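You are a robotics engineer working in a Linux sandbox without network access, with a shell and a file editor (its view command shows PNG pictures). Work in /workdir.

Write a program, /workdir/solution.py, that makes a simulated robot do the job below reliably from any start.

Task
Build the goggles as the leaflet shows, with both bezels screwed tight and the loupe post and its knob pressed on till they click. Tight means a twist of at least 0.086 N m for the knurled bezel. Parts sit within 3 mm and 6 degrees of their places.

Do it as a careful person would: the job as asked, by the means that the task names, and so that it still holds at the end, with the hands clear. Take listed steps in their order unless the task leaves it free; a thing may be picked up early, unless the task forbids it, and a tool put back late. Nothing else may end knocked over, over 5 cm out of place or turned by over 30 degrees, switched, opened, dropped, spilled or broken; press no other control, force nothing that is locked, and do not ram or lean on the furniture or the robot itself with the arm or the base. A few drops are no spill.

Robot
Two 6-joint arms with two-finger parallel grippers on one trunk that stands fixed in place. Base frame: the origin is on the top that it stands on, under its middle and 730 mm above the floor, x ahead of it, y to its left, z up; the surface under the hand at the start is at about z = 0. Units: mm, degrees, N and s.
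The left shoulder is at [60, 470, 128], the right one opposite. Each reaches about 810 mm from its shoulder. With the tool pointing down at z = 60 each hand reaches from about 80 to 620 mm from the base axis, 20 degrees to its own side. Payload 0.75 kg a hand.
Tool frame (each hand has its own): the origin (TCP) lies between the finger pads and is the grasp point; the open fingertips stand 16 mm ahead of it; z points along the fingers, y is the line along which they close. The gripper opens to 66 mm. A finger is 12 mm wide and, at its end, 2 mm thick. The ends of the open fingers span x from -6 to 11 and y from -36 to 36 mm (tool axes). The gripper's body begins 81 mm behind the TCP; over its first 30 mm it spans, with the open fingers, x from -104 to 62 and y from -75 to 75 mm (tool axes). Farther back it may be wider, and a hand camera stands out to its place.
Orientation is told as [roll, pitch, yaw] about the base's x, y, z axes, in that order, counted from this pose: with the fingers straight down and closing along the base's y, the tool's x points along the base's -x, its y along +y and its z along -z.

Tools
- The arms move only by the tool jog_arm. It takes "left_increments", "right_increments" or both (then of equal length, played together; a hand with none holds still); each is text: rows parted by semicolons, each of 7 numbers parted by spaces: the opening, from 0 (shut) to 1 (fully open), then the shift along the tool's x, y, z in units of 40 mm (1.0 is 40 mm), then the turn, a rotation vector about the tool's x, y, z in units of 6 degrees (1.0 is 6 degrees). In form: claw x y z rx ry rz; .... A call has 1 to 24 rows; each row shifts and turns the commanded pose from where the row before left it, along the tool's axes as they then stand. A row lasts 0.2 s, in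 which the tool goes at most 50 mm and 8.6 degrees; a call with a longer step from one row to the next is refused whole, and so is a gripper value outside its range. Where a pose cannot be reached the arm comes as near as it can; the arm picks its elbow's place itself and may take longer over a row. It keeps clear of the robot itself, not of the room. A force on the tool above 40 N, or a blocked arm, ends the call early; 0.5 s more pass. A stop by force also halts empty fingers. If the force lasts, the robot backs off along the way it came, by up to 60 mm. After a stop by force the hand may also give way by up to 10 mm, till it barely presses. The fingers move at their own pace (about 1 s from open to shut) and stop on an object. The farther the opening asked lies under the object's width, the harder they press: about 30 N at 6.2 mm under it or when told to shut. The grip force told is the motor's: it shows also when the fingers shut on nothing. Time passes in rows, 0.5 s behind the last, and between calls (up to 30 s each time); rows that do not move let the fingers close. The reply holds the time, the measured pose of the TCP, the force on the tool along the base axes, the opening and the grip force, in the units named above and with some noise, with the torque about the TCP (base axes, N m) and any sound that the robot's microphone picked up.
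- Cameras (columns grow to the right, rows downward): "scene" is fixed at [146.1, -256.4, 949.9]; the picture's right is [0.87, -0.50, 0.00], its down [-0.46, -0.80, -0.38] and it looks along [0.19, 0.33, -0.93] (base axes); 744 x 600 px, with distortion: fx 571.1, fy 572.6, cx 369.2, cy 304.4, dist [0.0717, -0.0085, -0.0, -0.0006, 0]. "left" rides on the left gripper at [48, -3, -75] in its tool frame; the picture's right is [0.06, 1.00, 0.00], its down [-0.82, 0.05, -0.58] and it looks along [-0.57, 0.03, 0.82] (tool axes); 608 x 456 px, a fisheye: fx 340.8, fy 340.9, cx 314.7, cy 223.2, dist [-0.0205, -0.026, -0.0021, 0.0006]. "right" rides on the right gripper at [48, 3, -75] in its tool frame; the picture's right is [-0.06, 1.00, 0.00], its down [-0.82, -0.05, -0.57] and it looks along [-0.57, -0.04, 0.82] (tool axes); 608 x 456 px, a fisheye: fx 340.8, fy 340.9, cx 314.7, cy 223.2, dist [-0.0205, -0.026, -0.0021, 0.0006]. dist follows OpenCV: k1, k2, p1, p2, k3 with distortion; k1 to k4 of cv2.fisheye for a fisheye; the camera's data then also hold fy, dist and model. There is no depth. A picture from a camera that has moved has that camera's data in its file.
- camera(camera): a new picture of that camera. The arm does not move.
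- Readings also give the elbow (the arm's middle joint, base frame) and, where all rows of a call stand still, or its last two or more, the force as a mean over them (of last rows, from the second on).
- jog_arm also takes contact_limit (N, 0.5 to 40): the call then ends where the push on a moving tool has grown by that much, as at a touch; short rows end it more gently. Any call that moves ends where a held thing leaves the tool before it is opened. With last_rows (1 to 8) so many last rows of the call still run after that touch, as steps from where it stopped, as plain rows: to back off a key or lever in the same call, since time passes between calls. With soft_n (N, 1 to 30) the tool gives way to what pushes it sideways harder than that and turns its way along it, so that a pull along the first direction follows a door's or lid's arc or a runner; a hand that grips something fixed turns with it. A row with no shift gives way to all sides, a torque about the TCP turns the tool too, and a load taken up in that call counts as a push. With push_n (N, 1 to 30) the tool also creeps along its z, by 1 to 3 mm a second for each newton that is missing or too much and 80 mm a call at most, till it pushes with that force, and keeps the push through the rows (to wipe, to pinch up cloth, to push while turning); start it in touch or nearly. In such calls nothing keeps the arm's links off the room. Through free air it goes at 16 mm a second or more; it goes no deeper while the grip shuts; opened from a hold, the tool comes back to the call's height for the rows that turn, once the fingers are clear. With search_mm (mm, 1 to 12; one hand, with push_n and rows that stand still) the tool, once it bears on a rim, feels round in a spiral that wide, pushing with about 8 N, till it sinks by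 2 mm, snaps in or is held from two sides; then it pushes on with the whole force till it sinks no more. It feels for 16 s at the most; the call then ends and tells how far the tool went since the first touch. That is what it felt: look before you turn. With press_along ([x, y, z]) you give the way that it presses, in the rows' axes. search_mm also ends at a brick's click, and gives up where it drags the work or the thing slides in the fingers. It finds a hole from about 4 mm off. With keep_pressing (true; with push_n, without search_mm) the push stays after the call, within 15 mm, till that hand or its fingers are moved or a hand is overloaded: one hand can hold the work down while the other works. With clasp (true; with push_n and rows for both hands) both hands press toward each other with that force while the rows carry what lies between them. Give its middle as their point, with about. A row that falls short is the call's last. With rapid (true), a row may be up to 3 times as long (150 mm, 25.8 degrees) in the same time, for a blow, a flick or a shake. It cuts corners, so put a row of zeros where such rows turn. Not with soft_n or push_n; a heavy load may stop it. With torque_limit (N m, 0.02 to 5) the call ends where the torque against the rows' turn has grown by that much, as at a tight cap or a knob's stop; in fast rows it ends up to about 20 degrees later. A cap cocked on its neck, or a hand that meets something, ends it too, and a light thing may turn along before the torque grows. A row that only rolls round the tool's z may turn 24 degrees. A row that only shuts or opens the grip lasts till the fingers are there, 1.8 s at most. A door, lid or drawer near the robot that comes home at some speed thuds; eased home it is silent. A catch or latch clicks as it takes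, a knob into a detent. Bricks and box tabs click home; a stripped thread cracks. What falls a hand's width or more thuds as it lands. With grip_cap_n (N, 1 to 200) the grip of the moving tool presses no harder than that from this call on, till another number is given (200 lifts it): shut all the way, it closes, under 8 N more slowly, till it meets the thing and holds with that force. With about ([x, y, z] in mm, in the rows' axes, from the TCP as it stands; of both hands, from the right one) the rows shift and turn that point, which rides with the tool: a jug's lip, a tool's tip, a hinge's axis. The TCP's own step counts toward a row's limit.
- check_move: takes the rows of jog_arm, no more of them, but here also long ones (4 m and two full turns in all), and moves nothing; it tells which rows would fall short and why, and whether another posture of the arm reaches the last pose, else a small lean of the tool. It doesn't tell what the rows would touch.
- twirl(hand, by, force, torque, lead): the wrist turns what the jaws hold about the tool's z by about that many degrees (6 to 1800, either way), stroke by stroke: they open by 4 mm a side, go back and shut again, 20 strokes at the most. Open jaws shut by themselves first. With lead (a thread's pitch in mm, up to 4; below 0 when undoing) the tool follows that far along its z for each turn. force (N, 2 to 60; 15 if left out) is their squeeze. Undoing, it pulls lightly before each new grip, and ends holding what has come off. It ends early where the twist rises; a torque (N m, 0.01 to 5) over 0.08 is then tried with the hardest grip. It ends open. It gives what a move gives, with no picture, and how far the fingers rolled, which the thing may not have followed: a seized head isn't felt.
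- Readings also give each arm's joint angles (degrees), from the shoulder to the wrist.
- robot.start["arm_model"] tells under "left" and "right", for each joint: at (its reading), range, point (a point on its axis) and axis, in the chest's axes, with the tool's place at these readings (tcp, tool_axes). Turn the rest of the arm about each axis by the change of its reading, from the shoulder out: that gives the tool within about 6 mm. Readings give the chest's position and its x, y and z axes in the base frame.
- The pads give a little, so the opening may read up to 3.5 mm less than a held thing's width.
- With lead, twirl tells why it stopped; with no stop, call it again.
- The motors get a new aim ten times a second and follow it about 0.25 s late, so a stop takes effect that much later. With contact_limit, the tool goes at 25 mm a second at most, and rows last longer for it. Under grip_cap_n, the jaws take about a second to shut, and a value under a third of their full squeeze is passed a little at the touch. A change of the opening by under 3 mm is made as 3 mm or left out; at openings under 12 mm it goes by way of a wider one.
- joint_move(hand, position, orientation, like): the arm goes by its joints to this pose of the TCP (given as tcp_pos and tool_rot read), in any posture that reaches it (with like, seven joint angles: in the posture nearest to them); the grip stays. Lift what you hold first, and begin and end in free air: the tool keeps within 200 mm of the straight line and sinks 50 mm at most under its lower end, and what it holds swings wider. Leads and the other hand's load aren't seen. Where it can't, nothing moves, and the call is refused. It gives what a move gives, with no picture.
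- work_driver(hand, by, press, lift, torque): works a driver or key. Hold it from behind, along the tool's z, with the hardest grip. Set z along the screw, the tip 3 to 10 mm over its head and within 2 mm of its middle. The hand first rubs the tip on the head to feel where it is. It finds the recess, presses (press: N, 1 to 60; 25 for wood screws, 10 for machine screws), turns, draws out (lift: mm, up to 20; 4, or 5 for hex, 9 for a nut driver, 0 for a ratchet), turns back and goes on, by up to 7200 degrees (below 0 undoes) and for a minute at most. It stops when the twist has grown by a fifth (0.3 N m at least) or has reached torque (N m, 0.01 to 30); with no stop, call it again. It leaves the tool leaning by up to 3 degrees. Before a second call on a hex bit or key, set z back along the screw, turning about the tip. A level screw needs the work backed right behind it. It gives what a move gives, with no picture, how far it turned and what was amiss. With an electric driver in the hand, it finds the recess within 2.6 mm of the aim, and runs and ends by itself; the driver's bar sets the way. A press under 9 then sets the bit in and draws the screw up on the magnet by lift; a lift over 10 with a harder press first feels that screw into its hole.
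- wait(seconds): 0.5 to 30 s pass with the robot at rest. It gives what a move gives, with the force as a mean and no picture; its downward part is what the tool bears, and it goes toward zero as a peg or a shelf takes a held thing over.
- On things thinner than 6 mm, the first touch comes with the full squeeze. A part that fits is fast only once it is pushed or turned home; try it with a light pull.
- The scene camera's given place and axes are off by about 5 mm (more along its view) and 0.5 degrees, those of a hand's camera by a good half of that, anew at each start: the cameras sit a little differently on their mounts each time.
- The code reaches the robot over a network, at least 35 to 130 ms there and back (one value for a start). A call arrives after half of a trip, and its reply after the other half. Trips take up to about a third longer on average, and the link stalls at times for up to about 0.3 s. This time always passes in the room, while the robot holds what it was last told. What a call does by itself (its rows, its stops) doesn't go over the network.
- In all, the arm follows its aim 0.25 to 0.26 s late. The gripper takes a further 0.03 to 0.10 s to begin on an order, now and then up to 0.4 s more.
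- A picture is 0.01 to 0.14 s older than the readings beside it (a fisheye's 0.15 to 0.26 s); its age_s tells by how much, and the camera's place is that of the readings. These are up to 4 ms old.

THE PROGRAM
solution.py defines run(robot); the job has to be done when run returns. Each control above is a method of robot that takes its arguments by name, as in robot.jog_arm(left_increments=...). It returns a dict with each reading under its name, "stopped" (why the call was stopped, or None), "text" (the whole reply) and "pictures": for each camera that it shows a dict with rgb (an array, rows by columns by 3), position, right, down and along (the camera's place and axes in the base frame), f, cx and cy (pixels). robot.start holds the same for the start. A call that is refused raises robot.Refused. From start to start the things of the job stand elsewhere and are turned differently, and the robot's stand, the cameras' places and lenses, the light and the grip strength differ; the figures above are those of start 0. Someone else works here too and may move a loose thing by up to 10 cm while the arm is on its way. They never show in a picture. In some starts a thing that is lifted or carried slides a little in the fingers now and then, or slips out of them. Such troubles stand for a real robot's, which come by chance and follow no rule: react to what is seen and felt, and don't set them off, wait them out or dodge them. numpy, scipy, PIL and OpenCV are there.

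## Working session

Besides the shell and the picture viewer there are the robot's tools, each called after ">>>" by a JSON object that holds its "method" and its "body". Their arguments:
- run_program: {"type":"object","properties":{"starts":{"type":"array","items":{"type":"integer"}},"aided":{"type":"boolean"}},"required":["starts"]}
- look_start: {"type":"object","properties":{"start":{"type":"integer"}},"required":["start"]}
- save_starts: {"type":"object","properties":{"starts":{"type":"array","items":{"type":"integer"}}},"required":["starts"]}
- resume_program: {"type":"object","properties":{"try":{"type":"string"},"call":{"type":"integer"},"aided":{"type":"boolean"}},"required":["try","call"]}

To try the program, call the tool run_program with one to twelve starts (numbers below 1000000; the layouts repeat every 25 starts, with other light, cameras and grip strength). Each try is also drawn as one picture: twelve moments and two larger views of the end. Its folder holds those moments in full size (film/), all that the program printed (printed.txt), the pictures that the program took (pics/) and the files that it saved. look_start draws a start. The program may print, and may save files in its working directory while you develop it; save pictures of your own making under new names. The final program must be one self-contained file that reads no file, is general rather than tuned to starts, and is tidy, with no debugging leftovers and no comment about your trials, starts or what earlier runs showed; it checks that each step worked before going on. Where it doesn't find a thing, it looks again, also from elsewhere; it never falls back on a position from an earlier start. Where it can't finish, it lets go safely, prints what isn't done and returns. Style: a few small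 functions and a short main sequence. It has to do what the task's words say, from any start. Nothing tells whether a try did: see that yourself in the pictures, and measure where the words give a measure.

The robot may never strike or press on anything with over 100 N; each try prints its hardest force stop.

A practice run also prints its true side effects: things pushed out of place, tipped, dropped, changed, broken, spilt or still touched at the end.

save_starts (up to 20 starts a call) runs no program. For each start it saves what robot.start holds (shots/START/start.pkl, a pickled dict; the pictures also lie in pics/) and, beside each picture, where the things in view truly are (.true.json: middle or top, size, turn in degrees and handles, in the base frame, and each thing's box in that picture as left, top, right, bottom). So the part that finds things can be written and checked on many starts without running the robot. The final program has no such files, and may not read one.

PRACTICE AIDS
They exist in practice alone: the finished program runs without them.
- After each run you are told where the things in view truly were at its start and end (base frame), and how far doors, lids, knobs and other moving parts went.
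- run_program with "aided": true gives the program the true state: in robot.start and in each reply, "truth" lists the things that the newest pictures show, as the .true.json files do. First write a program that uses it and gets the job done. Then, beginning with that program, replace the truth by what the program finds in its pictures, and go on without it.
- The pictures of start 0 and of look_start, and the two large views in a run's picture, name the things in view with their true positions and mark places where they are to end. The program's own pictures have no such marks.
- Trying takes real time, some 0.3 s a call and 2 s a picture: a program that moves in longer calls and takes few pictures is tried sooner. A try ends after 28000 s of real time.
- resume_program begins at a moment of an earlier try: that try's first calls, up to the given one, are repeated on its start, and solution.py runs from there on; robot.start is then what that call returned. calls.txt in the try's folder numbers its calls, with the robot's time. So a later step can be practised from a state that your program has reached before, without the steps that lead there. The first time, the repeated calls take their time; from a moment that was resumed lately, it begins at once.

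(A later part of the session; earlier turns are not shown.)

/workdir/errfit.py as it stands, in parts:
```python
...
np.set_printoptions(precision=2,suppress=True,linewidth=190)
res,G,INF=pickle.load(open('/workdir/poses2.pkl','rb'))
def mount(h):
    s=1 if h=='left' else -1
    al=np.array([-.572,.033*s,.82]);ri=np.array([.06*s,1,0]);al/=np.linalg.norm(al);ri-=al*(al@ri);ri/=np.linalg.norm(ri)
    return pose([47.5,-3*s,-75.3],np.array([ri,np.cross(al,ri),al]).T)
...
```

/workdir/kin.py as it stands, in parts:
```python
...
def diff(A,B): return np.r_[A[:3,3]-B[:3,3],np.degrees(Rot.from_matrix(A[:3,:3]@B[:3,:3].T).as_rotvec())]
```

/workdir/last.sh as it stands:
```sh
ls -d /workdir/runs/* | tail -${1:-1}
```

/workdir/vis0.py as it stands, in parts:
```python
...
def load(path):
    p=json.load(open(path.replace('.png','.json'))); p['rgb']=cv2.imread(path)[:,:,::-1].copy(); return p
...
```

```bash
mkdir -p /workdir/src && cd /workdir && cat > build.sh <<'E'
#!/bin/bash
cd /workdir; python - <<'P'
import glob
open('lib.py','w').write('\n\n\n'.join(open(f).read().strip('\n') for f in sorted(glob.glob('src/*.py')))+'\n')
P
E
chmod +x build.sh
cat > src/10_geometry.py <<'E'
"""Builds the leaflet's goggles with two arms, guided by the cameras on their hands.

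Lengths are in mm, angles in degrees, forces in N. A pose is a 4 x 4 matrix; a small
change of pose is six numbers: a shift and a rotation vector.
"""
from itertools import product

import cv2
import numpy as np
from numpy.linalg import inv, norm
from scipy.spatial.transform import Rotation


class Trouble(Exception):
    """A step did not work out."""


# ---------------------------------------------------------------- poses

def pose(position=(0, 0, 0), rotation=np.eye(3)):
    matrix = np.eye(4)
    matrix[:3, :3], matrix[:3, 3] = rotation, position
    return matrix


def shift(x=0, y=0, z=0, rx=0, ry=0, rz=0):
    return pose((x, y, z), cv2.Rodrigues(np.radians([rx, ry, rz], dtype=float))[0])


def gap(start, end):
    """The shift and turn, in the axes of start, that lead to end."""
    step = inv(start) @ end
    return np.r_[step[:3, 3], np.degrees(cv2.Rodrigues(step[:3, :3])[0].ravel())]


def place(frame, points):
    return points @ frame[:3, :3].T + frame[:3, 3]


def unit(vectors):
    return vectors / (norm(vectors, axis=-1, keepdims=True) + 1e-12)


def heading(frame):
    return np.degrees(np.arctan2(frame[1, 0], frame[0, 0]))


def lean(frame):
    return np.degrees(np.arccos(np.clip(frame[2, 2], -1, 1)))


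def wrap(angle, period=360):
    return (angle + period / 2) % period - period / 2
E
cat > src/20_shapes.py <<'E'
# ---------------------------------------------------------------- the parts' shapes

class Shape:
    """Turned bodies (x, y, profile of radii and heights) and straight edges (end, end).

    A profile runs up the outside, over the top and down the inside. The first body
    stands on the origin; a search looks for it alone and then turns the rest about it.
    """

    def __init__(self, bodies=(), lines=()):
        self.bodies, self.lines = list(bodies), list(lines)
        points, tangents, cones = [], [], []
        for x, y, profile in self.bodies:
            profile = np.array(profile, float)
            cones += [(x, y, *a, *b) for a, b in zip(profile, profile[1:])]
            runs = unit(np.diff(profile, axis=0))
            sharp = np.r_[True, (runs[1:] * runs[:-1]).sum(1) < 0.8, True]
            for radius, z in profile[sharp & (profile[:, 0] > 0)]:
                angle = np.linspace(0, 2 * np.pi, int(16 + 2.5 * radius), endpoint=False)
                cos, sin = np.cos(angle), np.sin(angle)
                points.append(np.c_[x + radius * cos, y + radius * sin, z + 0 * cos])
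                tangents.append(np.c_[-sin, cos, 0 * cos])
        for a, b in np.array(self.lines, float):
            count = int(norm(b - a) / 2) + 1
            points.append(np.linspace(a, b, 2 * count + 1)[1::2])
            tangents.append(np.tile(unit(b - a), (count, 1)))
        self.points, self.tangents = np.vstack(points), np.vstack(tangents)
        self.cones = np.array(cones).reshape(-1, 6)
        self.walls = np.array([
            (x, y, r0 + u * (r1 - r0), z0 + u * (z1 - z0), (r0 - r1) / (z1 - z0))
            for x, y, r0, z0, r1, z1 in cones if z1 > z0
            for u in np.linspace(0, 1, 2 * int(0.6 + np.hypot(z1 - z0, r1 - r0) / 1.6) + 1)[1::2]
        ]).reshape(-1, 5)

    def at(self, frame):
        """This shape, shifted and turned about the vertical."""
        x0, y0, z0 = frame[:3, 3]
        return Shape([(*place(frame, np.array([x, y, 0]))[:2], np.add(profile, (0, z0)))
                      for x, y, profile in self.bodies],
                     [place(frame, np.array(line)) for line in self.lines])

    def __add__(self, other):
        return Shape(self.bodies + other.bodies, self.lines + other.lines)

    def contours(self, eye):
        """Points and tangents where the sight from eye grazes a curved wall."""
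        x, y, radius, z, slope = np.tile(self.walls, (2, 1)).T
        cos = (radius - slope * (eye[2] - z)) / (np.hypot(eye[0] - x, eye[1] - y) + 1e-9)
        side = np.repeat([1, -1], len(self.walls))
        angle = np.arctan2(eye[1] - y, eye[0] - x) + side * np.arccos(np.clip(cos, -1, 1))
        normals = np.c_[np.cos(angle), np.sin(angle), slope]
        points = np.c_[x + radius * np.cos(angle), y + radius * np.sin(angle), z]
        return points[abs(cos) < 1], unit(np.cross(normals, eye - points))[abs(cos) < 1]

    def hides(self, points, eye):
        """Which points lie behind one of the bodies."""
        x, y, r0, z0, r1, z1 = self.cones.T[:, :, None]
        sight = unit(eye - points)
        climb = np.where(abs(sight[:, 2]) < 1e-4, 1e-4, sight[:, 2])
        t0, dt = (z0 - points[:, 2]) / climb, (z1 - z0) / climb
        px, py = points[:, 0] - x + t0 * sight[:, 0], points[:, 1] - y + t0 * sight[:, 1]
        dx, dy, dr = dt * sight[:, 0], dt * sight[:, 1], r1 - r0
        a, b = dx * dx + dy * dy - dr * dr + 1e-9, px * dx + py * dy - r0 * dr
        square = b * b - a * (px * px + py * py - r0 * r0)
        u = (np.sqrt(abs(square)) * np.array([1, -1])[:, None, None] - b) / a
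        return ((square > 0) & (u >= 0) & (u <= 1) & (t0 + u * dt > 0.3)).any((0, 1))

    def edges(self, eye):
        """Points and tangents of all edges that show from eye."""
        points, tangents = self.contours(eye)
        points, tangents = np.vstack([self.points, points]), np.vstack([self.tangents, tangents])
        free = ~self.hides(points, eye)
        return points[free], tangents[free]


def bar(start, end, width, z):
    """The two upper edges of a flat bar."""
    side = unit(np.array([start[1] - end[1], end[0] - start[0], 0])) * width / 2
    return [(np.r_[start, z] + s, np.r_[end, z] + s) for s in (side, -side)]


def spokes(count, first, inner, outer, width, z):
    angles = np.radians(first + np.arange(count) * 360 / count)
    return [line for way in np.c_[np.cos(angles), np.sin(angles)]
            for line in bar(inner * way, outer * way, width, z)]


def loupe(radius):
    ring = [(radius, 0), (radius, 4), (radius - 2.5, 4), (radius - 2.5, 2.5)]
    hub = [(7, 0), (7, 12), (3.2, 12), (3.2, 0)]
    return Shape([(0, 0, ring), (LOUPE_ARM, 0, hub)], bar((radius + 1, 0), (LOUPE_ARM - 7, 0), 4, 3))


BOARD_TOP, PEDESTAL_TOP = 9.0, 19.0
CUP_SPAN, LUG, LOUPE_ARM = 77.8, (21.9, -37.9), 43.5
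CUP = [(28, 0), (28, 26.4), (25.3, 26.4), (25.3, 36), (24.3, 36), (24.3, 30.7), (20.6, 30.7), (20.6, 3)]
FRAME = Shape([(0, 0, CUP), (0, CUP_SPAN, CUP), (*LUG, [(6.8, 14), (6.8, 26.2), (3.6, 26.2), (3.6, 14)])],
              bar((0, -32), (0, -78), 20.8, 1) + bar((0, 110), (0, 156), 20.8, 1))
LENS = Shape([(0, 0, [(23.65, 0), (23.65, 4), (0, 4)])])
FRET = Shape([(0, 0, [(23.55, 0), (23.55, 3), (19.3, 3), (19.3, 0)])])
BEZEL = Shape([(0, 0, [(29.5, 0), (29.5, 10), (27.5, 12), (21, 12), (21, 9.5)])])
POST = Shape([(0, 0, [(7, 10), (7, 26), (3, 26), (3, 61), (2, 62), (0, 62)])])
KNOB = Shape([(0, 0, [(8, 0), (8, 8), (7.6, 10), (6.5, 12.1), (4.7, 13.7), (2.5, 14.7), (0, 15)])])
LARGE_LOUPE, SMALL_LOUPE = loupe(17), loupe(12)
E
cat > src/30_vision.py <<'E'
# ---------------------------------------------------------------- fitting shapes to pictures

def finger_lines(width):
    """Each finger's far edge, tip and outer edge, in the tool's frame."""
    corners = np.array([(-18.7, 4.37, -30), (-2.8, 0, 16), (7.8, 0, 16), (7.1, 1.72, 16), (13.26, 14.78, -14)])
    return [(corners[[i, i + 1]] + (0, width / 2, 0)) * (1, side, 1) for side in (1, -1) for i in (0, 1, 3)]


class View:
    """A hand camera's picture with the arm's readings at that moment."""

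    def __init__(self, picture, arm, joints, width):
        self.arm, self.joints, self.width = arm, joints, width
        self.focal = np.array([picture["f"], picture["fy"]])
        self.middle = np.array([picture["cx"], picture["cy"]])
        self.distortion = np.r_[np.array(picture["dist"])[::-1], 1]
        self.rgb = cv2.GaussianBlur(picture["rgb"].astype(np.float32), (0, 0), 0.8)
        light = 2 * cv2.GaussianBlur(self.rgb.mean(2), (0, 0), 8)[..., None] + 50
        self.slopes = [cv2.Sobel(self.rgb, cv2.CV_32F, *order, ksize=1) / light for order in ((1, 0), (0, 1))]
        self.strengths = None

    def camera(self):
        return self.arm.camera(self.joints)

    def pixels(self, points):
        """Where points, given in the camera's frame, lie in the picture."""
        off_axis = np.hypot(points[..., 0], points[..., 1]) + 1e-9
        angle = np.minimum(np.arctan2(off_axis, points[..., 2]), 1.3)
        bent = angle * np.polyval(self.distortion, angle * angle) / off_axis
        return points[..., :2] * bent[..., None] * self.focal + self.middle

    def frames(self, points):
        pixels = self.pixels(points)
        inside = ((pixels > 5) & (pixels < np.array(self.rgb.shape[1::-1]) - 6)).all(-1)
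        return inside & (norm(pixels - self.middle, axis=-1) < 0.98 * self.focal[0])

    def shows(self, points):
        """Which points lie in the picture and clear of the fingers."""
        free = self.frames(points)
        lines = place(inv(self.arm.mount), np.array(finger_lines(self.width)))
        for finger in (lines[:3], lines[3:]):
            sides = unit(np.cross(finger[:, 0], finger[:, 1]))
            sides *= np.sign(sides @ finger.mean((0, 1)))[:, None]
            free &= (unit(points) @ sides.T).min(-1) < -0.006
        return free

    def normals(self, points, tangents):
        along = unit(self.pixels(points + 0.1 * tangents) - self.pixels(points))
        return np.c_[-along[:, 1], along[:, 0]]

    def nearest_edges(self, pixels, normals, reach):
        """How far along each normal the likeliest edge lies, and how clear it is."""
        half = max(3, int(2.5 * reach)) + 1
        steps = np.arange(-half, half + 0.1, 0.5)
        path = (pixels[:, None] + steps[:, None] * normals[:, None]).astype(np.float32)
        gx, gy = (cv2.remap(slope, path, None, cv2.INTER_CUBIC) for slope in self.slopes)
        nx, ny = normals.T[:, :, None, None]
        across, along = norm(gx * nx + gy * ny, axis=-1), norm(gy * nx - gx * ny, axis=-1)
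        before, here, after = across[:, :-2], across[:, 1:-1], across[:, 2:]
        peak = (here > before) & (here >= after) & (here > 1.5 * along[:, 1:-1])
        offsets = steps[1:-1] + 0.25 * peak * (before - after) / np.minimum(before - 2 * here + after, -1e-9)
        weights = peak * clarity(here) * np.exp(-0.5 * (offsets / reach) ** 2)
        best = np.arange(len(pixels)), weights.argmax(1)
        return offsets[best], weights[best]

    def edge_strength(self, pixels, normals):
        """How clear an edge with each normal lies within a pixel of these places."""
        if self.strengths is None:
            angles = np.arange(8) * np.pi / 8
            across = [norm(self.slopes[0] * np.cos(a) + self.slopes[1] * np.sin(a), axis=-1) for a in angles]
            self.strengths = np.array([
                cv2.dilate(np.uint8(255 * clarity(across[k]) * (across[k] > 2 * across[k - 4]) * ridge(across[k], a)),
                           np.ones((3, 3))) for k, a in enumerate(angles)])
        kind = np.rint(np.arctan2(normals[:, 1], normals[:, 0]) * 8 / np.pi).astype(int) % 8
        column, row = np.moveaxis(np.clip(pixels + 0.5, 0, np.array(self.rgb.shape[1::-1]) - 1).astype(int), -1, 0)
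        return self.strengths[kind, row, column] / 255

    def colours(self, points):
        """The logarithms of red and of blue over green at those points that show."""
        column, row = np.rint(self.pixels(points[self.shows(points)])).astype(int).T
        logs = np.log(self.rgb[row, column] + 10)
        return logs[:, [0, 2]] - logs[:, [1]]


def clarity(slope):
    return slope ** 2 / (slope ** 2 + 0.04 ** 2)


def ridge(image, angle):
    """Where image is no lower than its two neighbours in that direction."""
    step = np.rint([np.sin(angle), np.cos(angle)]).astype(int)
    return (image >= np.roll(image, step, (0, 1))) & (image >= np.roll(image, -step, (0, 1)))


def match(view, shape, seen, reach, cover=None):
    """Compares the shape at the pose seen (camera's frame) with the picture's edges.

    Gives the information on the pose, the pull on it, and the weight of each edge point.
    """
    eye = inv(seen)[:3, 3]
    points, tangents = shape.edges(eye)
    keep = view.shows(place(seen, points)) if shape.bodies else view.frames(place(seen, points))
    if cover:
        keep &= ~cover.hides(points, eye)
    if keep.sum() < 10:
        return np.zeros((6, 6)), np.zeros(6), np.zeros(0)
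    points, spots = points[keep], place(seen, points[keep])
    pixels, normals = view.pixels(spots), view.normals(spots, tangents[keep] @ seen[:3, :3].T)
    offsets, weights = view.nearest_edges(pixels, normals, reach)
    slope = np.stack([((view.pixels(spots + 0.01 * axis) - pixels) * normals).sum(1) * 100
                      for axis in seen[:3, :3].T], 1)
    slope = np.c_[slope, np.radians(np.cross(points, slope))]
    weighted = slope.T * weights * 300 / (len(points) + 50)
    return weighted @ slope, weighted @ offsets, weights


def fit(sights, shape, guess, spread, reaches=(4, 3, 2, 1.5, 1, 1), cover=None):
    """The pose near guess that suits all sights (view, camera pose), and a score from 0 to 1."""
    found, prior = guess, np.diag(1 / np.square(spread, dtype=float))
    for reach in reaches:
        matches = [match(view, shape, inv(camera) @ found, reach, cover) for view, camera in sights]
        information, pull = (sum(m[k] for m in matches) for k in (0, 1))
        found = found @ shift(*np.linalg.solve(information + prior, pull + prior @ gap(found, guess)))
    weights = np.concatenate([m[2] for m in matches])
    return found, weights.sum() / (len(weights) + 10)


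def rate(view, shape, seen, moves=np.zeros((1, 3))):
    """Rough scores of the shape at the pose seen, shifted by each move along its own axes."""
    points, tangents = shape.edges(inv(seen)[:3, 3])
    every = len(points) // 90 + 1
    spots = place(seen, points[::every])
    keep = view.shows(spots) if shape.bodies else view.frames(spots)
    if keep.mean() < 0.4:
        return np.zeros(len(moves))
    normals = view.normals(spots, tangents[::every] @ seen[:3, :3].T)[keep]
    pixels = view.pixels(spots[keep] + (moves @ seen[:3, :3].T)[:, None])
    return view.edge_strength(pixels, normals).sum(1) / (keep.sum() + 5)


def grid(half, step, axes=2):
    line = np.arange(-(half // step), half // step + 1) * step
    return np.array([(*point, 0)[:3] for point in product(line, repeat=axes)])
E
cat > src/40_world.py <<'E'
# ---------------------------------------------------------------- the arms' true geometry

JOINTS = [0, 1, 3, 4, 5, 6]
DOWN = np.diag([-1.0, 1, -1])
ERROR_SPREAD = np.r_[[2] * 3, [0.3] * 3, [2.5] * 6, [1.5] * 3, [0.6] * 3]


def twists(axes, points):
    """How a degree about each axis moves the base's origin, and turns it."""
    return np.c_[np.radians(np.cross(points, axes)), axes]


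def free_twists(frame):
    return np.vstack([np.c_[frame[:3, :3].T, np.zeros((3, 3))], twists(frame[:3, :3].T, frame[:3, 3])])


def effect(moves, frame):
    """What these twists do to a pose, in its own axes: one column for each."""
    shifts = moves[:, :3] + np.radians(np.cross(moves[:, 3:], frame[:3, 3]))
    return np.vstack([frame[:3, :3].T @ shifts.T, frame[:3, :3].T @ moves[:, 3:].T])


class Linkage:
    """An arm's geometry, with the errors of its foot, its joints and its flange."""

    def __init__(self, start, hand):
        model = start["arm_model"][hand]
        chest = pose(start["chest position"], np.transpose(start["chest axes"]))
        self.hand, self.side = hand, 1 if hand == "left" else -1
        self.axes = unit(np.array(model["axis"])[JOINTS] @ chest[:3, :3].T)
        self.points = place(chest, np.array(model["point"])[JOINTS])
        self.home, self.limits = np.array(model["at"])[JOINTS], np.array(model["range"])[JOINTS]
        self.home_tool = chest @ pose(model["tcp"], Rotation.from_matrix(np.transpose(model["tool_axes"])).as_matrix())
        self.errors = np.zeros(18)
        along = unit(np.array([-0.572, 0.033 * self.side, 0.82]))
        down = unit(np.cross(along, (0.06 * self.side, 1, 0)))
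        self.mount = pose((47.5, -3 * self.side, -75.3), np.c_[np.cross(down, along), down, along])

    def chain(self, joints, errors):
        """The tool's pose, and the twists of the foot, the joints and the flange."""
        link = pose(self.points[1]) @ shift(*errors[:6])
        foot, link, axes, points = link, link @ pose(-self.points[1]), [], []
        for axis, point, angle in zip(self.axes, self.points, joints - self.home + errors[6:12]):
            axes.append(link[:3, :3] @ axis)
            points.append(place(link, point))
            link = link @ pose(point) @ shift(0, 0, 0, *axis * angle) @ pose(-point)
        tool = link @ self.home_tool @ shift(*errors[12:])
        return tool, np.vstack([free_twists(foot), twists(np.array(axes), np.array(points)), free_twists(tool)])

    def tool(self, joints):
        return self.chain(joints, self.errors)[0]

    def camera(self, joints):
        return self.tool(joints) @ self.mount

    def told(self, joints):
        """The tool's pose as the robot's readings and orders have it."""
        return self.chain(joints, np.zeros(18))[0]

    def solve(self, goal, joints, errors=None):
        """Joint angles near these that bring the tool to goal, or None."""
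        for _ in range(30):
            tool, moves = self.chain(joints, self.errors if errors is None else errors)
            miss = gap(tool, goal)
            if norm(miss) < 0.005:
                return joints
            step = np.linalg.lstsq(effect(moves[6:12], tool), miss, rcond=1e-4)[0]
            joints = joints + step / max(1, abs(step).max() / 25)
        return None

    def read(self, reply):
        """The joint angles of a reply, refined by its finer reading of the tool's pose."""
        turn = Rotation.from_euler("xyz", reply[self.hand + "_tool_rot"], degrees=True).as_matrix()
        coarse = np.array(reply[self.hand + "_joint angles"])[JOINTS]
        fine = self.solve(pose(reply[self.hand + "_tcp_pos"], turn @ DOWN), coarse, np.zeros(18))
        return coarse if fine is None else fine

    def find_mount(self, views):
        """Finds the camera's true place on the hand from the fingers' edges."""
        fingers, nominal = Shape(lines=finger_lines(views[0].width)), self.mount
        moves = grid(9, 0.75, axes=3)
        scores = sum(rate(view, fingers, inv(nominal), moves) for view in views)
        fits = [fit([(view, nominal) for view in views], fingers, pose(move), [5, 5, 5, 1, 1, 1], (3, 2, 2, 1.5, 1, 1))
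                for move in moves[np.argsort(-scores)[:40:8]]]
        found, score = max(fits, key=lambda result: result[1])
        self.mount = inv(found) @ nominal
        return score


class Landmark:
    """A thing's pose for as long as nobody touches it, with what is known of it beforehand."""

    def __init__(self, guess, spread):
        self.pose = self.guess = guess
        self.spread, self.sightings = np.array(spread, float), []

    def add(self, view, seen, information):
        blur = np.diag([0.3, 0.3, 0.3, 0.15, 0.15, 0.15]) ** 2
        self.sightings.append((view, seen, inv(inv(information + 1e-6 * np.eye(6)) + blur)))


def calibrate(arms, landmarks, rounds=3):
    """Adjusts the arms' errors and the landmarks' poses till all sightings agree."""
    size = 18 * len(arms) + 6 * len(landmarks)
    for _ in range(rounds):
        spread = np.r_[np.tile(ERROR_SPREAD, len(arms)), np.ravel([mark.spread for mark in landmarks])]
        normal = np.diag(spread ** -2)
        pull = normal @ np.concatenate([-arm.errors for arm in arms] + [gap(m.pose, m.guess) for m in landmarks])
        for number, mark in enumerate(landmarks):
            for view, seen, information in mark.sightings:
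                tool, moves = view.arm.chain(view.joints, view.arm.errors)
                miss = gap(mark.pose, tool @ view.arm.mount @ seen)
                slope = np.c_[-effect(moves, mark.pose), np.eye(6)]
                index = np.r_[18 * arms.index(view.arm) + np.arange(18), size - 6 * (len(landmarks) - number) + np.arange(6)]
                weighted = slope.T @ information / np.sqrt(1 + miss @ information @ miss / 10)
                normal[np.ix_(index, index)] += weighted @ slope
                pull[index] += weighted @ miss
        step = np.linalg.solve(normal, pull)
        for arm, change in zip(arms, step[:18 * len(arms)].reshape(-1, 18)):
            arm.errors = arm.errors + change
        for mark, change in zip(landmarks, step[18 * len(arms):].reshape(-1, 6)):
            mark.pose = mark.pose @ shift(*change)
E
./build.sh
cat > dev.py <<'E'
import sys,pickle,time,glob,json,os
sys.path.insert(0,'/workdir')
from lib import *
import lib
np.set_printoptions(precision=2,suppress=True,linewidth=200)
def overlay(view,items,centre=None,half=None,size=500,raw=None):
    """items: (shape, seen pose[, cover]); crop about camera-frame point centre, half in mm; rotated 180"""
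    if centre is None: c=np.array([304,228.]);h=304
    else: c=view.pixels(np.array(centre,float));h=half*341/norm(centre)
    k=size/(2*h);M=np.array([[-k,0,size/2+k*c[0]],[0,-k,size/2+k*c[1]]])
    im=cv2.warpAffine(np.uint8(view.rgb if raw is None else raw)[:,:,::-1],M,(size,size),flags=cv2.INTER_CUBIC)
    for it in items:
        sh,T=it[:2];eye=inv(T)[:3,3];P,D=sh.edges(eye)
        if len(it)>2 and it[2]: P=P[~it[2].hides(P,eye)]
        X=place(T,P);ok=view.shows(X)
        for u,o in zip(view.pixels(X)@M[:,:2].T+M[:,2],ok): cv2.circle(im,tuple(np.rint(u*8).astype(int).tolist()),7,(255,255,0) if o else (255,0,255),-1,cv2.LINE_AA,3)
    return im
def sheet(ims,cols,path='/workdir/pics/m.png'):
    ims=list(ims)
    while len(ims)%cols: ims.append(0*ims[0])
    cv2.imwrite(path,np.vstack([np.hstack(ims[i:i+cols]) for i in range(0,len(ims),cols)]))
def label(im,s):
    cv2.putText(im,s,(4,14),0,.45,(0,0,0),3);cv2.putText(im,s,(4,14),0,.45,(255,255,255),1);return im
E
cat > t.py <<'E'
from dev import *
res=pickle.load(open('poses2.pkl','rb'))[0]
ims=[]
for d in ['runs/007_start2','runs/007_start11','runs/007_start15']:
    D=pickle.load(open(d+'/views.pkl','rb'))
    arms={h:Linkage(D['start'],h) for h in('left','right')}
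    V=[View(v['pic'],arms[v['h']],arms[v['h']].read(v['r']),66.) for v in D['views']]
    for h,a in arms.items():
        M0=a.mount
        for k in (0,4,8):
            a.mount=M0;t=time.time();s=a.find_mount([v for v in V if v.arm is a][k::6][:4]);print(d[-2:],h,round(s,2),gap(np.eye(4),a.mount@inv(M0)),a.mount[:3,3],round(time.time()-t,1))
    for i in (2,25):
        C=res[d,i];T=inv(C)@pose((325,50-38.9,9));ims.append(overlay(V[i],[(FRAME,T),(Shape(lines=finger_lines(66)),inv(V[i].arm.mount))],place(T,np.array([0,20,20.])),85,520,D['views'][i]['pic']['rgb']))
sheet(ims,3)
E
python t.py
```

```text
t2 left 0.95 [-6.46  2.82  3.62 -0.04 -0.69 -0.08] [ 41.94  -0.29 -71.11] 0.7
t2 left 0.95 [-6.47  2.82  3.59 -0.03 -0.72 -0.08] [ 41.98  -0.29 -71.1 ] 0.6
t2 left 0.94 [-6.46  2.82  3.59 -0.04 -0.73 -0.08] [ 41.99  -0.3  -71.09] 0.5
t2 right 0.91 [-2.09  0.55 -0.54  0.2  -0.37  0.13] [ 45.89   3.92 -75.52] 0.7
t2 right 0.94 [-2.1   0.52 -0.51  0.17 -0.37  0.1 ] [ 45.88   3.83 -75.5 ] 0.5
t2 right 0.92 [-2.1   0.52 -0.55  0.19 -0.38  0.09] [ 45.9    3.84 -75.52] 0.6
11 left 0.96 [-2.49  3.   -4.82 -0.23 -0.6   0.17] [ 45.8   -0.16 -79.6 ] 0.6
11 left 0.94 [-2.49  3.01 -4.86 -0.23 -0.58  0.18] [ 45.78  -0.13 -79.66] 0.6
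11 left 0.95 [-2.48  3.01 -4.82 -0.22 -0.62  0.18] [ 45.84  -0.12 -79.59] 0.4
11 right 0.93 [-2.39  0.45  3.86  0.36 -0.38  0.01] [ 45.62   3.93 -71.1 ] 0.6
11 right 0.94 [-2.38  0.44  3.85  0.35 -0.37  0.  ] [ 45.61   3.9  -71.12] 0.5
11 right 0.94 [-2.39  0.44  3.85  0.35 -0.38 -0.01] [ 45.61   3.89 -71.12] 0.4
15 left 0.94 [-4.04  3.2  -1.43 -0.41 -0.51 -0.12] [ 44.13  -0.43 -76.28] 0.6
15 left 0.94 [-4.04  3.2  -1.43 -0.41 -0.52 -0.13] [ 44.14  -0.45 -76.27] 0.6
15 left 0.94 [-4.04  3.19 -1.44 -0.41 -0.52 -0.14] [ 44.14  -0.46 -76.28] 0.4
15 right 0.93 [-6.32  0.53  4.27  0.18 -0.6   0.07] [ 41.96   3.83 -70.52] 0.6
15 right 0.95 [-6.31  0.52  4.27  0.21 -0.63  0.07] [ 42.     3.86 -70.5 ] 0.5
15 right 0.95 [-6.32  0.53  4.3   0.21 -0.6   0.07] [ 41.97   3.86 -70.49] 0.5
```

View /workdir/pics/m.png

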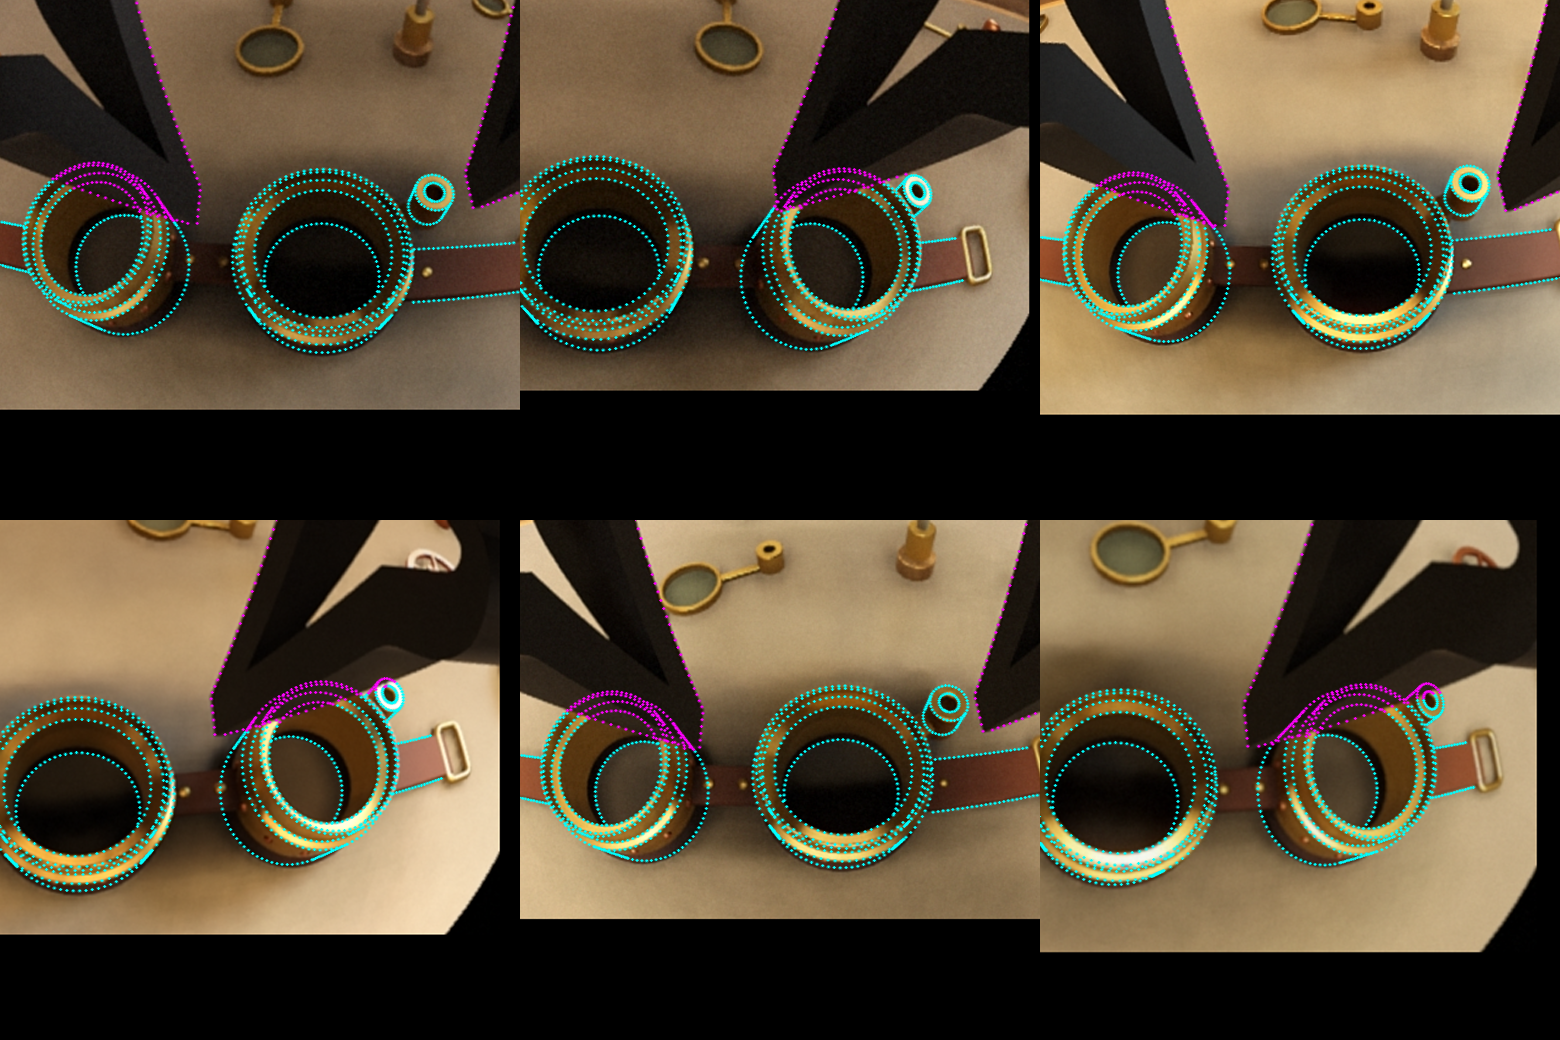

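```bash
cd /workdir; cat > t.py <<'E'
from dev import *
res=pickle.load(open('poses2.pkl','rb'))[0]
ims=[]
for d,I in (('runs/007_start11',(2,25,11)),('runs/007_start15',(2,8,13))):
    D=pickle.load(open(d+'/views.pkl','rb'))
    arms={h:Linkage(D['start'],h) for h in('left','right')}
    for i in I:
        v=D['views'][i];V=View(v['pic'],arms[v['h']],arms[v['h']].read(v['r']),66.)
        C=res[d,i];T=inv(C)@pose((325,50-38.9,9));raw=np.uint8(255*(v['pic']['rgb']/255.)**.7)
        ims.append(overlay(V,[],place(T,np.array([3,-6 if v['h']=='right' else 0,25.])),42,500,raw))
sheet(ims,3)
E
python t.py
```

```text
(no output)
```

View /workdir/pics/m.png

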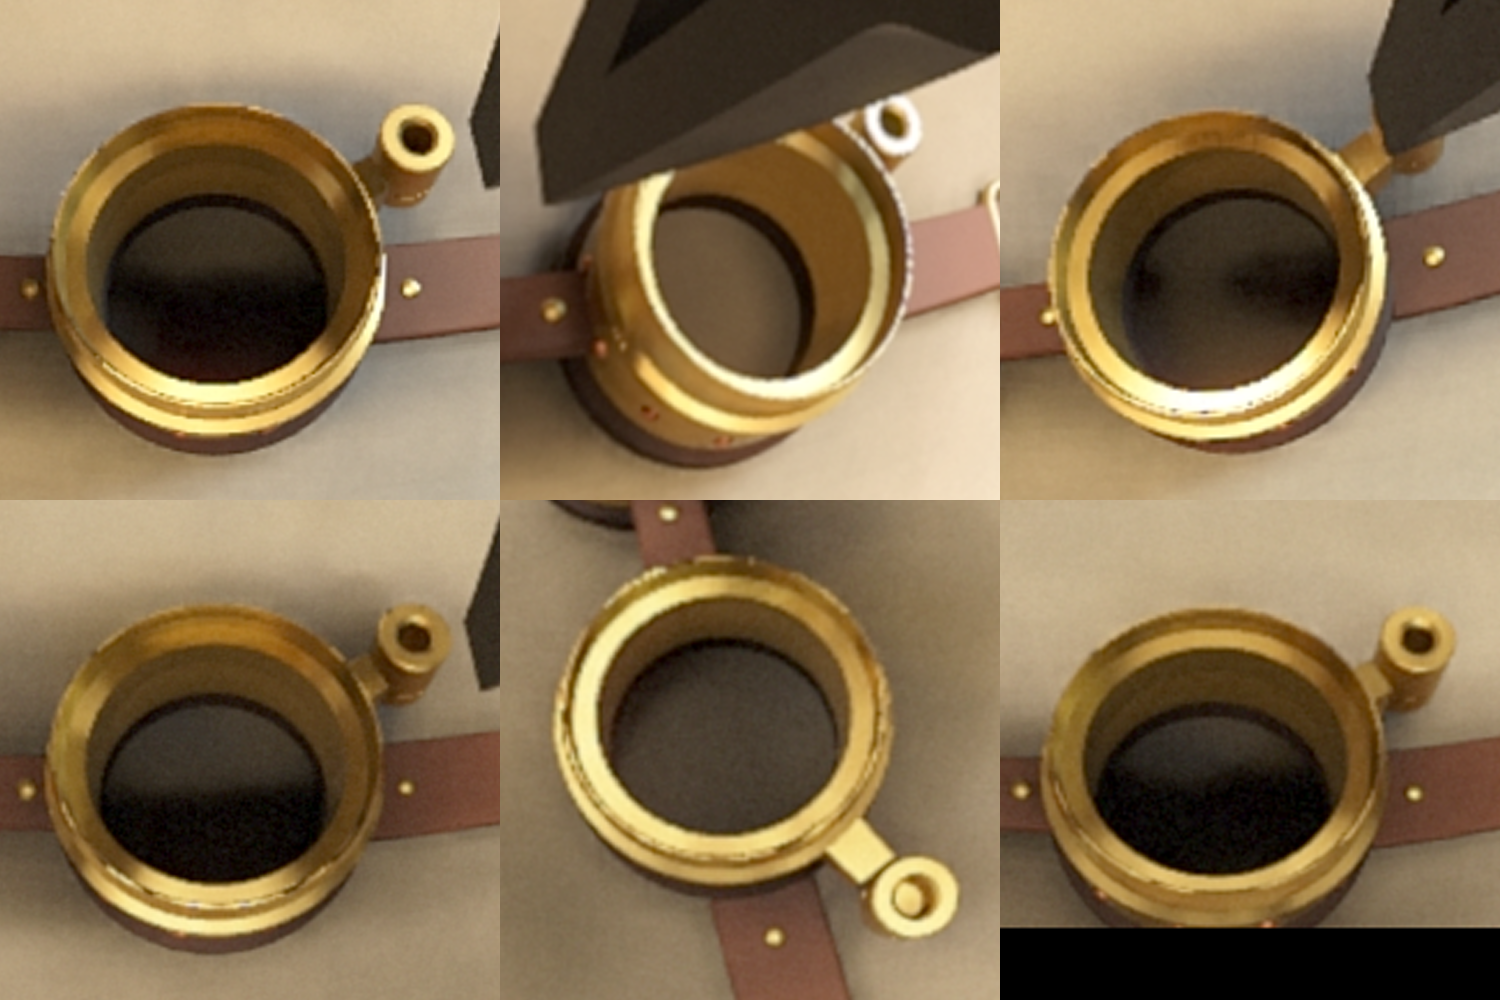

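```bash
cd /workdir; cat > src/50_arm.py <<'E'
# ---------------------------------------------------------------- moving an arm

FRICTION = np.array([0.15, 0.95, 0.2, 0.1, 0.1, 0.1])


class Arm(Linkage):
    """Moves one arm by its true geometry, allowing for the sag and friction of its joints."""

    def __init__(self, robot, hand):
        super().__init__(robot.start, hand)
        self.robot, self.opening = robot, 66.0
        self.sag = np.array([0, 1.1, 0.45, 0, 0, 0])
        self.take(robot.start)
        self.order, self.way = self.joints - self.sag, np.zeros(6)

    def take(self, reply):
        self.reply, self.joints = reply, self.read(reply)
        self.width = reply[self.hand + "_gripper_width"]
        return reply

    def now(self):
        return self.tool(self.joints)

    def send(self, orders, **options):
        """Plays joint orders as rows of steps of the tool."""
        rows = []
        for order in orders:
            step = gap(self.told(self.order), self.told(order)) / [40, 40, 40, 6, 6, 6]
            rows.append(" ".join(f"{value:.5f}" for value in (self.opening / 66, *step)))
            self.order = order
        return self.take(self.robot.jog_arm(**{self.hand + "_increments": "; ".join(rows)}, **options))

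    def jump(self, joints):
        """Goes by the joints, through free air."""
        self.way = np.sign(joints - self.joints)
        self.order = joints - self.sag + FRICTION * self.way
        goal = self.told(self.order)
        angles = Rotation.from_matrix(goal[:3, :3] @ DOWN).as_euler("xyz", degrees=True)
        self.take(self.robot.joint_move(hand=self.hand, position=goal[:3, 3].tolist(), orientation=angles.tolist(),
                                        like=np.insert(self.order, 2, 0).tolist()))

    def posture(self, goal):
        """The joint angles for a pose of the tool, elbow up, or None if it is out of reach."""
        wrist = place(goal, np.array([0, 0, -200])) - self.points[1]
        bearing = np.degrees(np.arctan2(wrist[1], wrist[0]))
        joints = self.solve(goal, np.array([bearing, 20, 65, 0, 95, wrap(bearing - heading(goal) + 180)]))
        return joints

    def look(self):
        self.send([self.order])
        picture = self.robot.camera(camera=self.hand)["pictures"][self.hand]
        return View(picture, self, self.joints, self.width)


def hand_pose(position, yaw=0, tilt=0):
    """The tool's pose: fingers down, then leaning away from the camera by tilt."""
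    return pose(position) @ shift(rz=yaw) @ pose(rotation=DOWN) @ shift(ry=-tilt)
E
./build.sh
cat > solution.py <<'E'
import sys; sys.path.insert(0,'/workdir')
from dev import *
def run(robot):
    log=open('log.txt','w'); rng=np.random.default_rng(1)
    L,a=Arm(robot,'left'),Arm(robot,'right')
    L.jump(L.posture(hand_pose((250,380,250))))
    R=[]
    def rec(tag):
        R.append((tag,a.order.copy(),a.joints.copy(),a.reply['right_contact_force'],a.reply['right_moment']))
    for p,yaw,tilt in (((347,-27,120),30,0),((325,11,115),0,0),((325,89,120),65,18),((350,-165,110),40,0),((335,-35,125),-60,0),((240,-200,110),90,0)):
        G=hand_pose(p,yaw,tilt);q=a.posture(G);qu=a.solve(pose((0,0,20))@G,q)
        print('goal',p,q,qu-q,file=log)
        err=lambda:np.r_[a.now()[:3,3]-G[:3,3]]
        a.jump(qu)
        way=np.sign(q-qu);way[[0,3,5]]=1;o=q-a.sag+FRICTION*way
        for k in range(6):
            up=o+(qu-q)-2*FRICTION*way-np.array([.8,0,0,1.5,0,1.5]);mid=o+(qu-q)*.5
            a.send([(a.order+up)/2,up,up,mid,(mid+o)/2*.6+o*.4,o,o]);rec('A')
            print(' A',err(),'dq',a.joints-q,'lag',a.joints-a.order,file=log);o=o+(q-a.joints)*(1 if k<2 else .5)
        for k in range(6):
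            T,mv=a.chain(a.joints,a.errors);J=effect(mv[6:12],pose(T[:3,3]))
            o=a.order.copy();o[3:5]+=np.linalg.solve(J[:2,3:5],-err()[:2])*(1 if k<1 else .7)
            e=np.array([0,0,0,1.2,1.2,0]);a.send([o-e,o-e,o,o]);rec('B')
            print(' B',err(),'dq',a.joints-q,file=log)
        for k in range(3):
            q0=a.joints;p0=a.now()[:3,3];d=np.array([0,.5,0,0,0,0]);a.send([a.order+d/2,a.order+d,a.order+d]);rec('S')
            print(' S',a.now()[:3,3]-p0,'dq',a.joints-q0,file=log)
    pickle.dump(R,open('R.pkl','wb'));log.close()
E
python -c "
from dev import *
s=pickle.load(open('shots/0/start.pkl','rb'))
class R: start=s
for h,p in(('right',(325,89,120)),('left',(325,11,50))):
  a=Arm(R,h)
  for yaw,t in((65,18),(0,0),(-60,10),(120,0)): print(a.posture(hand_pose(p,yaw,t)),hand_pose(p,yaw,t)[:3,2])
"
```

```text
[64.6  46.14 40.58  0.13 75.33 -0.46] [ 0.13  0.28 -0.95]
None [ 0.  0. -1.]
None [ 0.09 -0.15 -0.98]
None [ 0.  0. -1.]
[ 65.1   50.48  45.82 -13.7   95.33 130.18] [ 0.13  0.28 -0.95]
[59.99 39.93 63.57  0.03 76.52 59.94] [ 0.  0. -1.]
[60.   32.84 76.82 -0.01 60.37 -0.04] [ 0.09 -0.15 -0.98]
[ 59.99  39.89  63.63  -0.    76.42 179.95] [ 0.  0. -1.]
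```

>>> {"method": "run_program", "body": {"starts": [2]}}

```text
start 2: the program ran to its end; ended at 153 s after 97 calls; force stops 0; side effects: none; picture: runs/010_start2/film.png
truly, at the start (base frame, mm): goggle frame middle [325.0, 50.0, 27.0], turned -90.0 degrees; green lens middle [350.0, -165.0, 21.0], turned -90.0 degrees; orange lens middle [415.0, 220.0, 21.0], turned -90.0 degrees; copper cog fret middle [415.0, -110.0, 21.0], turned -90.0 degrees; silver cross fret middle [350.0, 265.0, 21.0], turned -90.0 degrees; large loupe middle [455.0, 37.0, 15.0], turned -4.0 degrees; small loupe middle [479.0, -111.0, 15.0], turned -110.0 degrees; knurled bezel middle [275.0, 225.0, 15.0], turned -90.0 degrees; knurled bezel middle [241.0, -208.0, 15.0], turned -128.0 degrees; loupe post middle [440.0, -35.0, 40.0], turned -90.0 degrees; copper knob middle [485.0, -177.0, 17.0], turned -17.0 degrees; beige project board middle [370.0, 50.0, 10.0], turned -90.0 degrees; goggles leaflet middle [640.0, 50.0, 133.0], turned -90.0 degrees
truly, at the end (base frame, mm): goggle frame middle [325.0, 50.0, 27.0], turned -90.0 degrees; green lens middle [350.0, -165.0, 21.0], turned -90.0 degrees; orange lens middle [415.0, 220.0, 21.0], turned -90.0 degrees; copper cog fret middle [415.0, -110.0, 21.0], turned -90.0 degrees; silver cross fret middle [350.0, 265.0, 21.0], turned -90.0 degrees; large loupe middle [455.0, 37.0, 15.0], turned -4.0 degrees; small loupe middle [479.0, -111.0, 15.0], turned -110.0 degrees; knurled bezel middle [275.0, 225.0, 15.0], turned -90.0 degrees; knurled bezel middle [241.0, -208.0, 15.0], turned -128.0 degrees; loupe post middle [440.0, -35.0, 40.0], turned -90.0 degrees; copper knob middle [485.0, -177.0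, 17.0], turned -17.0 degrees; beige project board middle [370.0, 50.0, 10.0], turned -90.0 degrees
```

```bash
cd /workdir; cat $(./last.sh)/log.txt
```

```text
bash: ./last.sh: Permission denied
cat: /log.txt: No such file or directory
```

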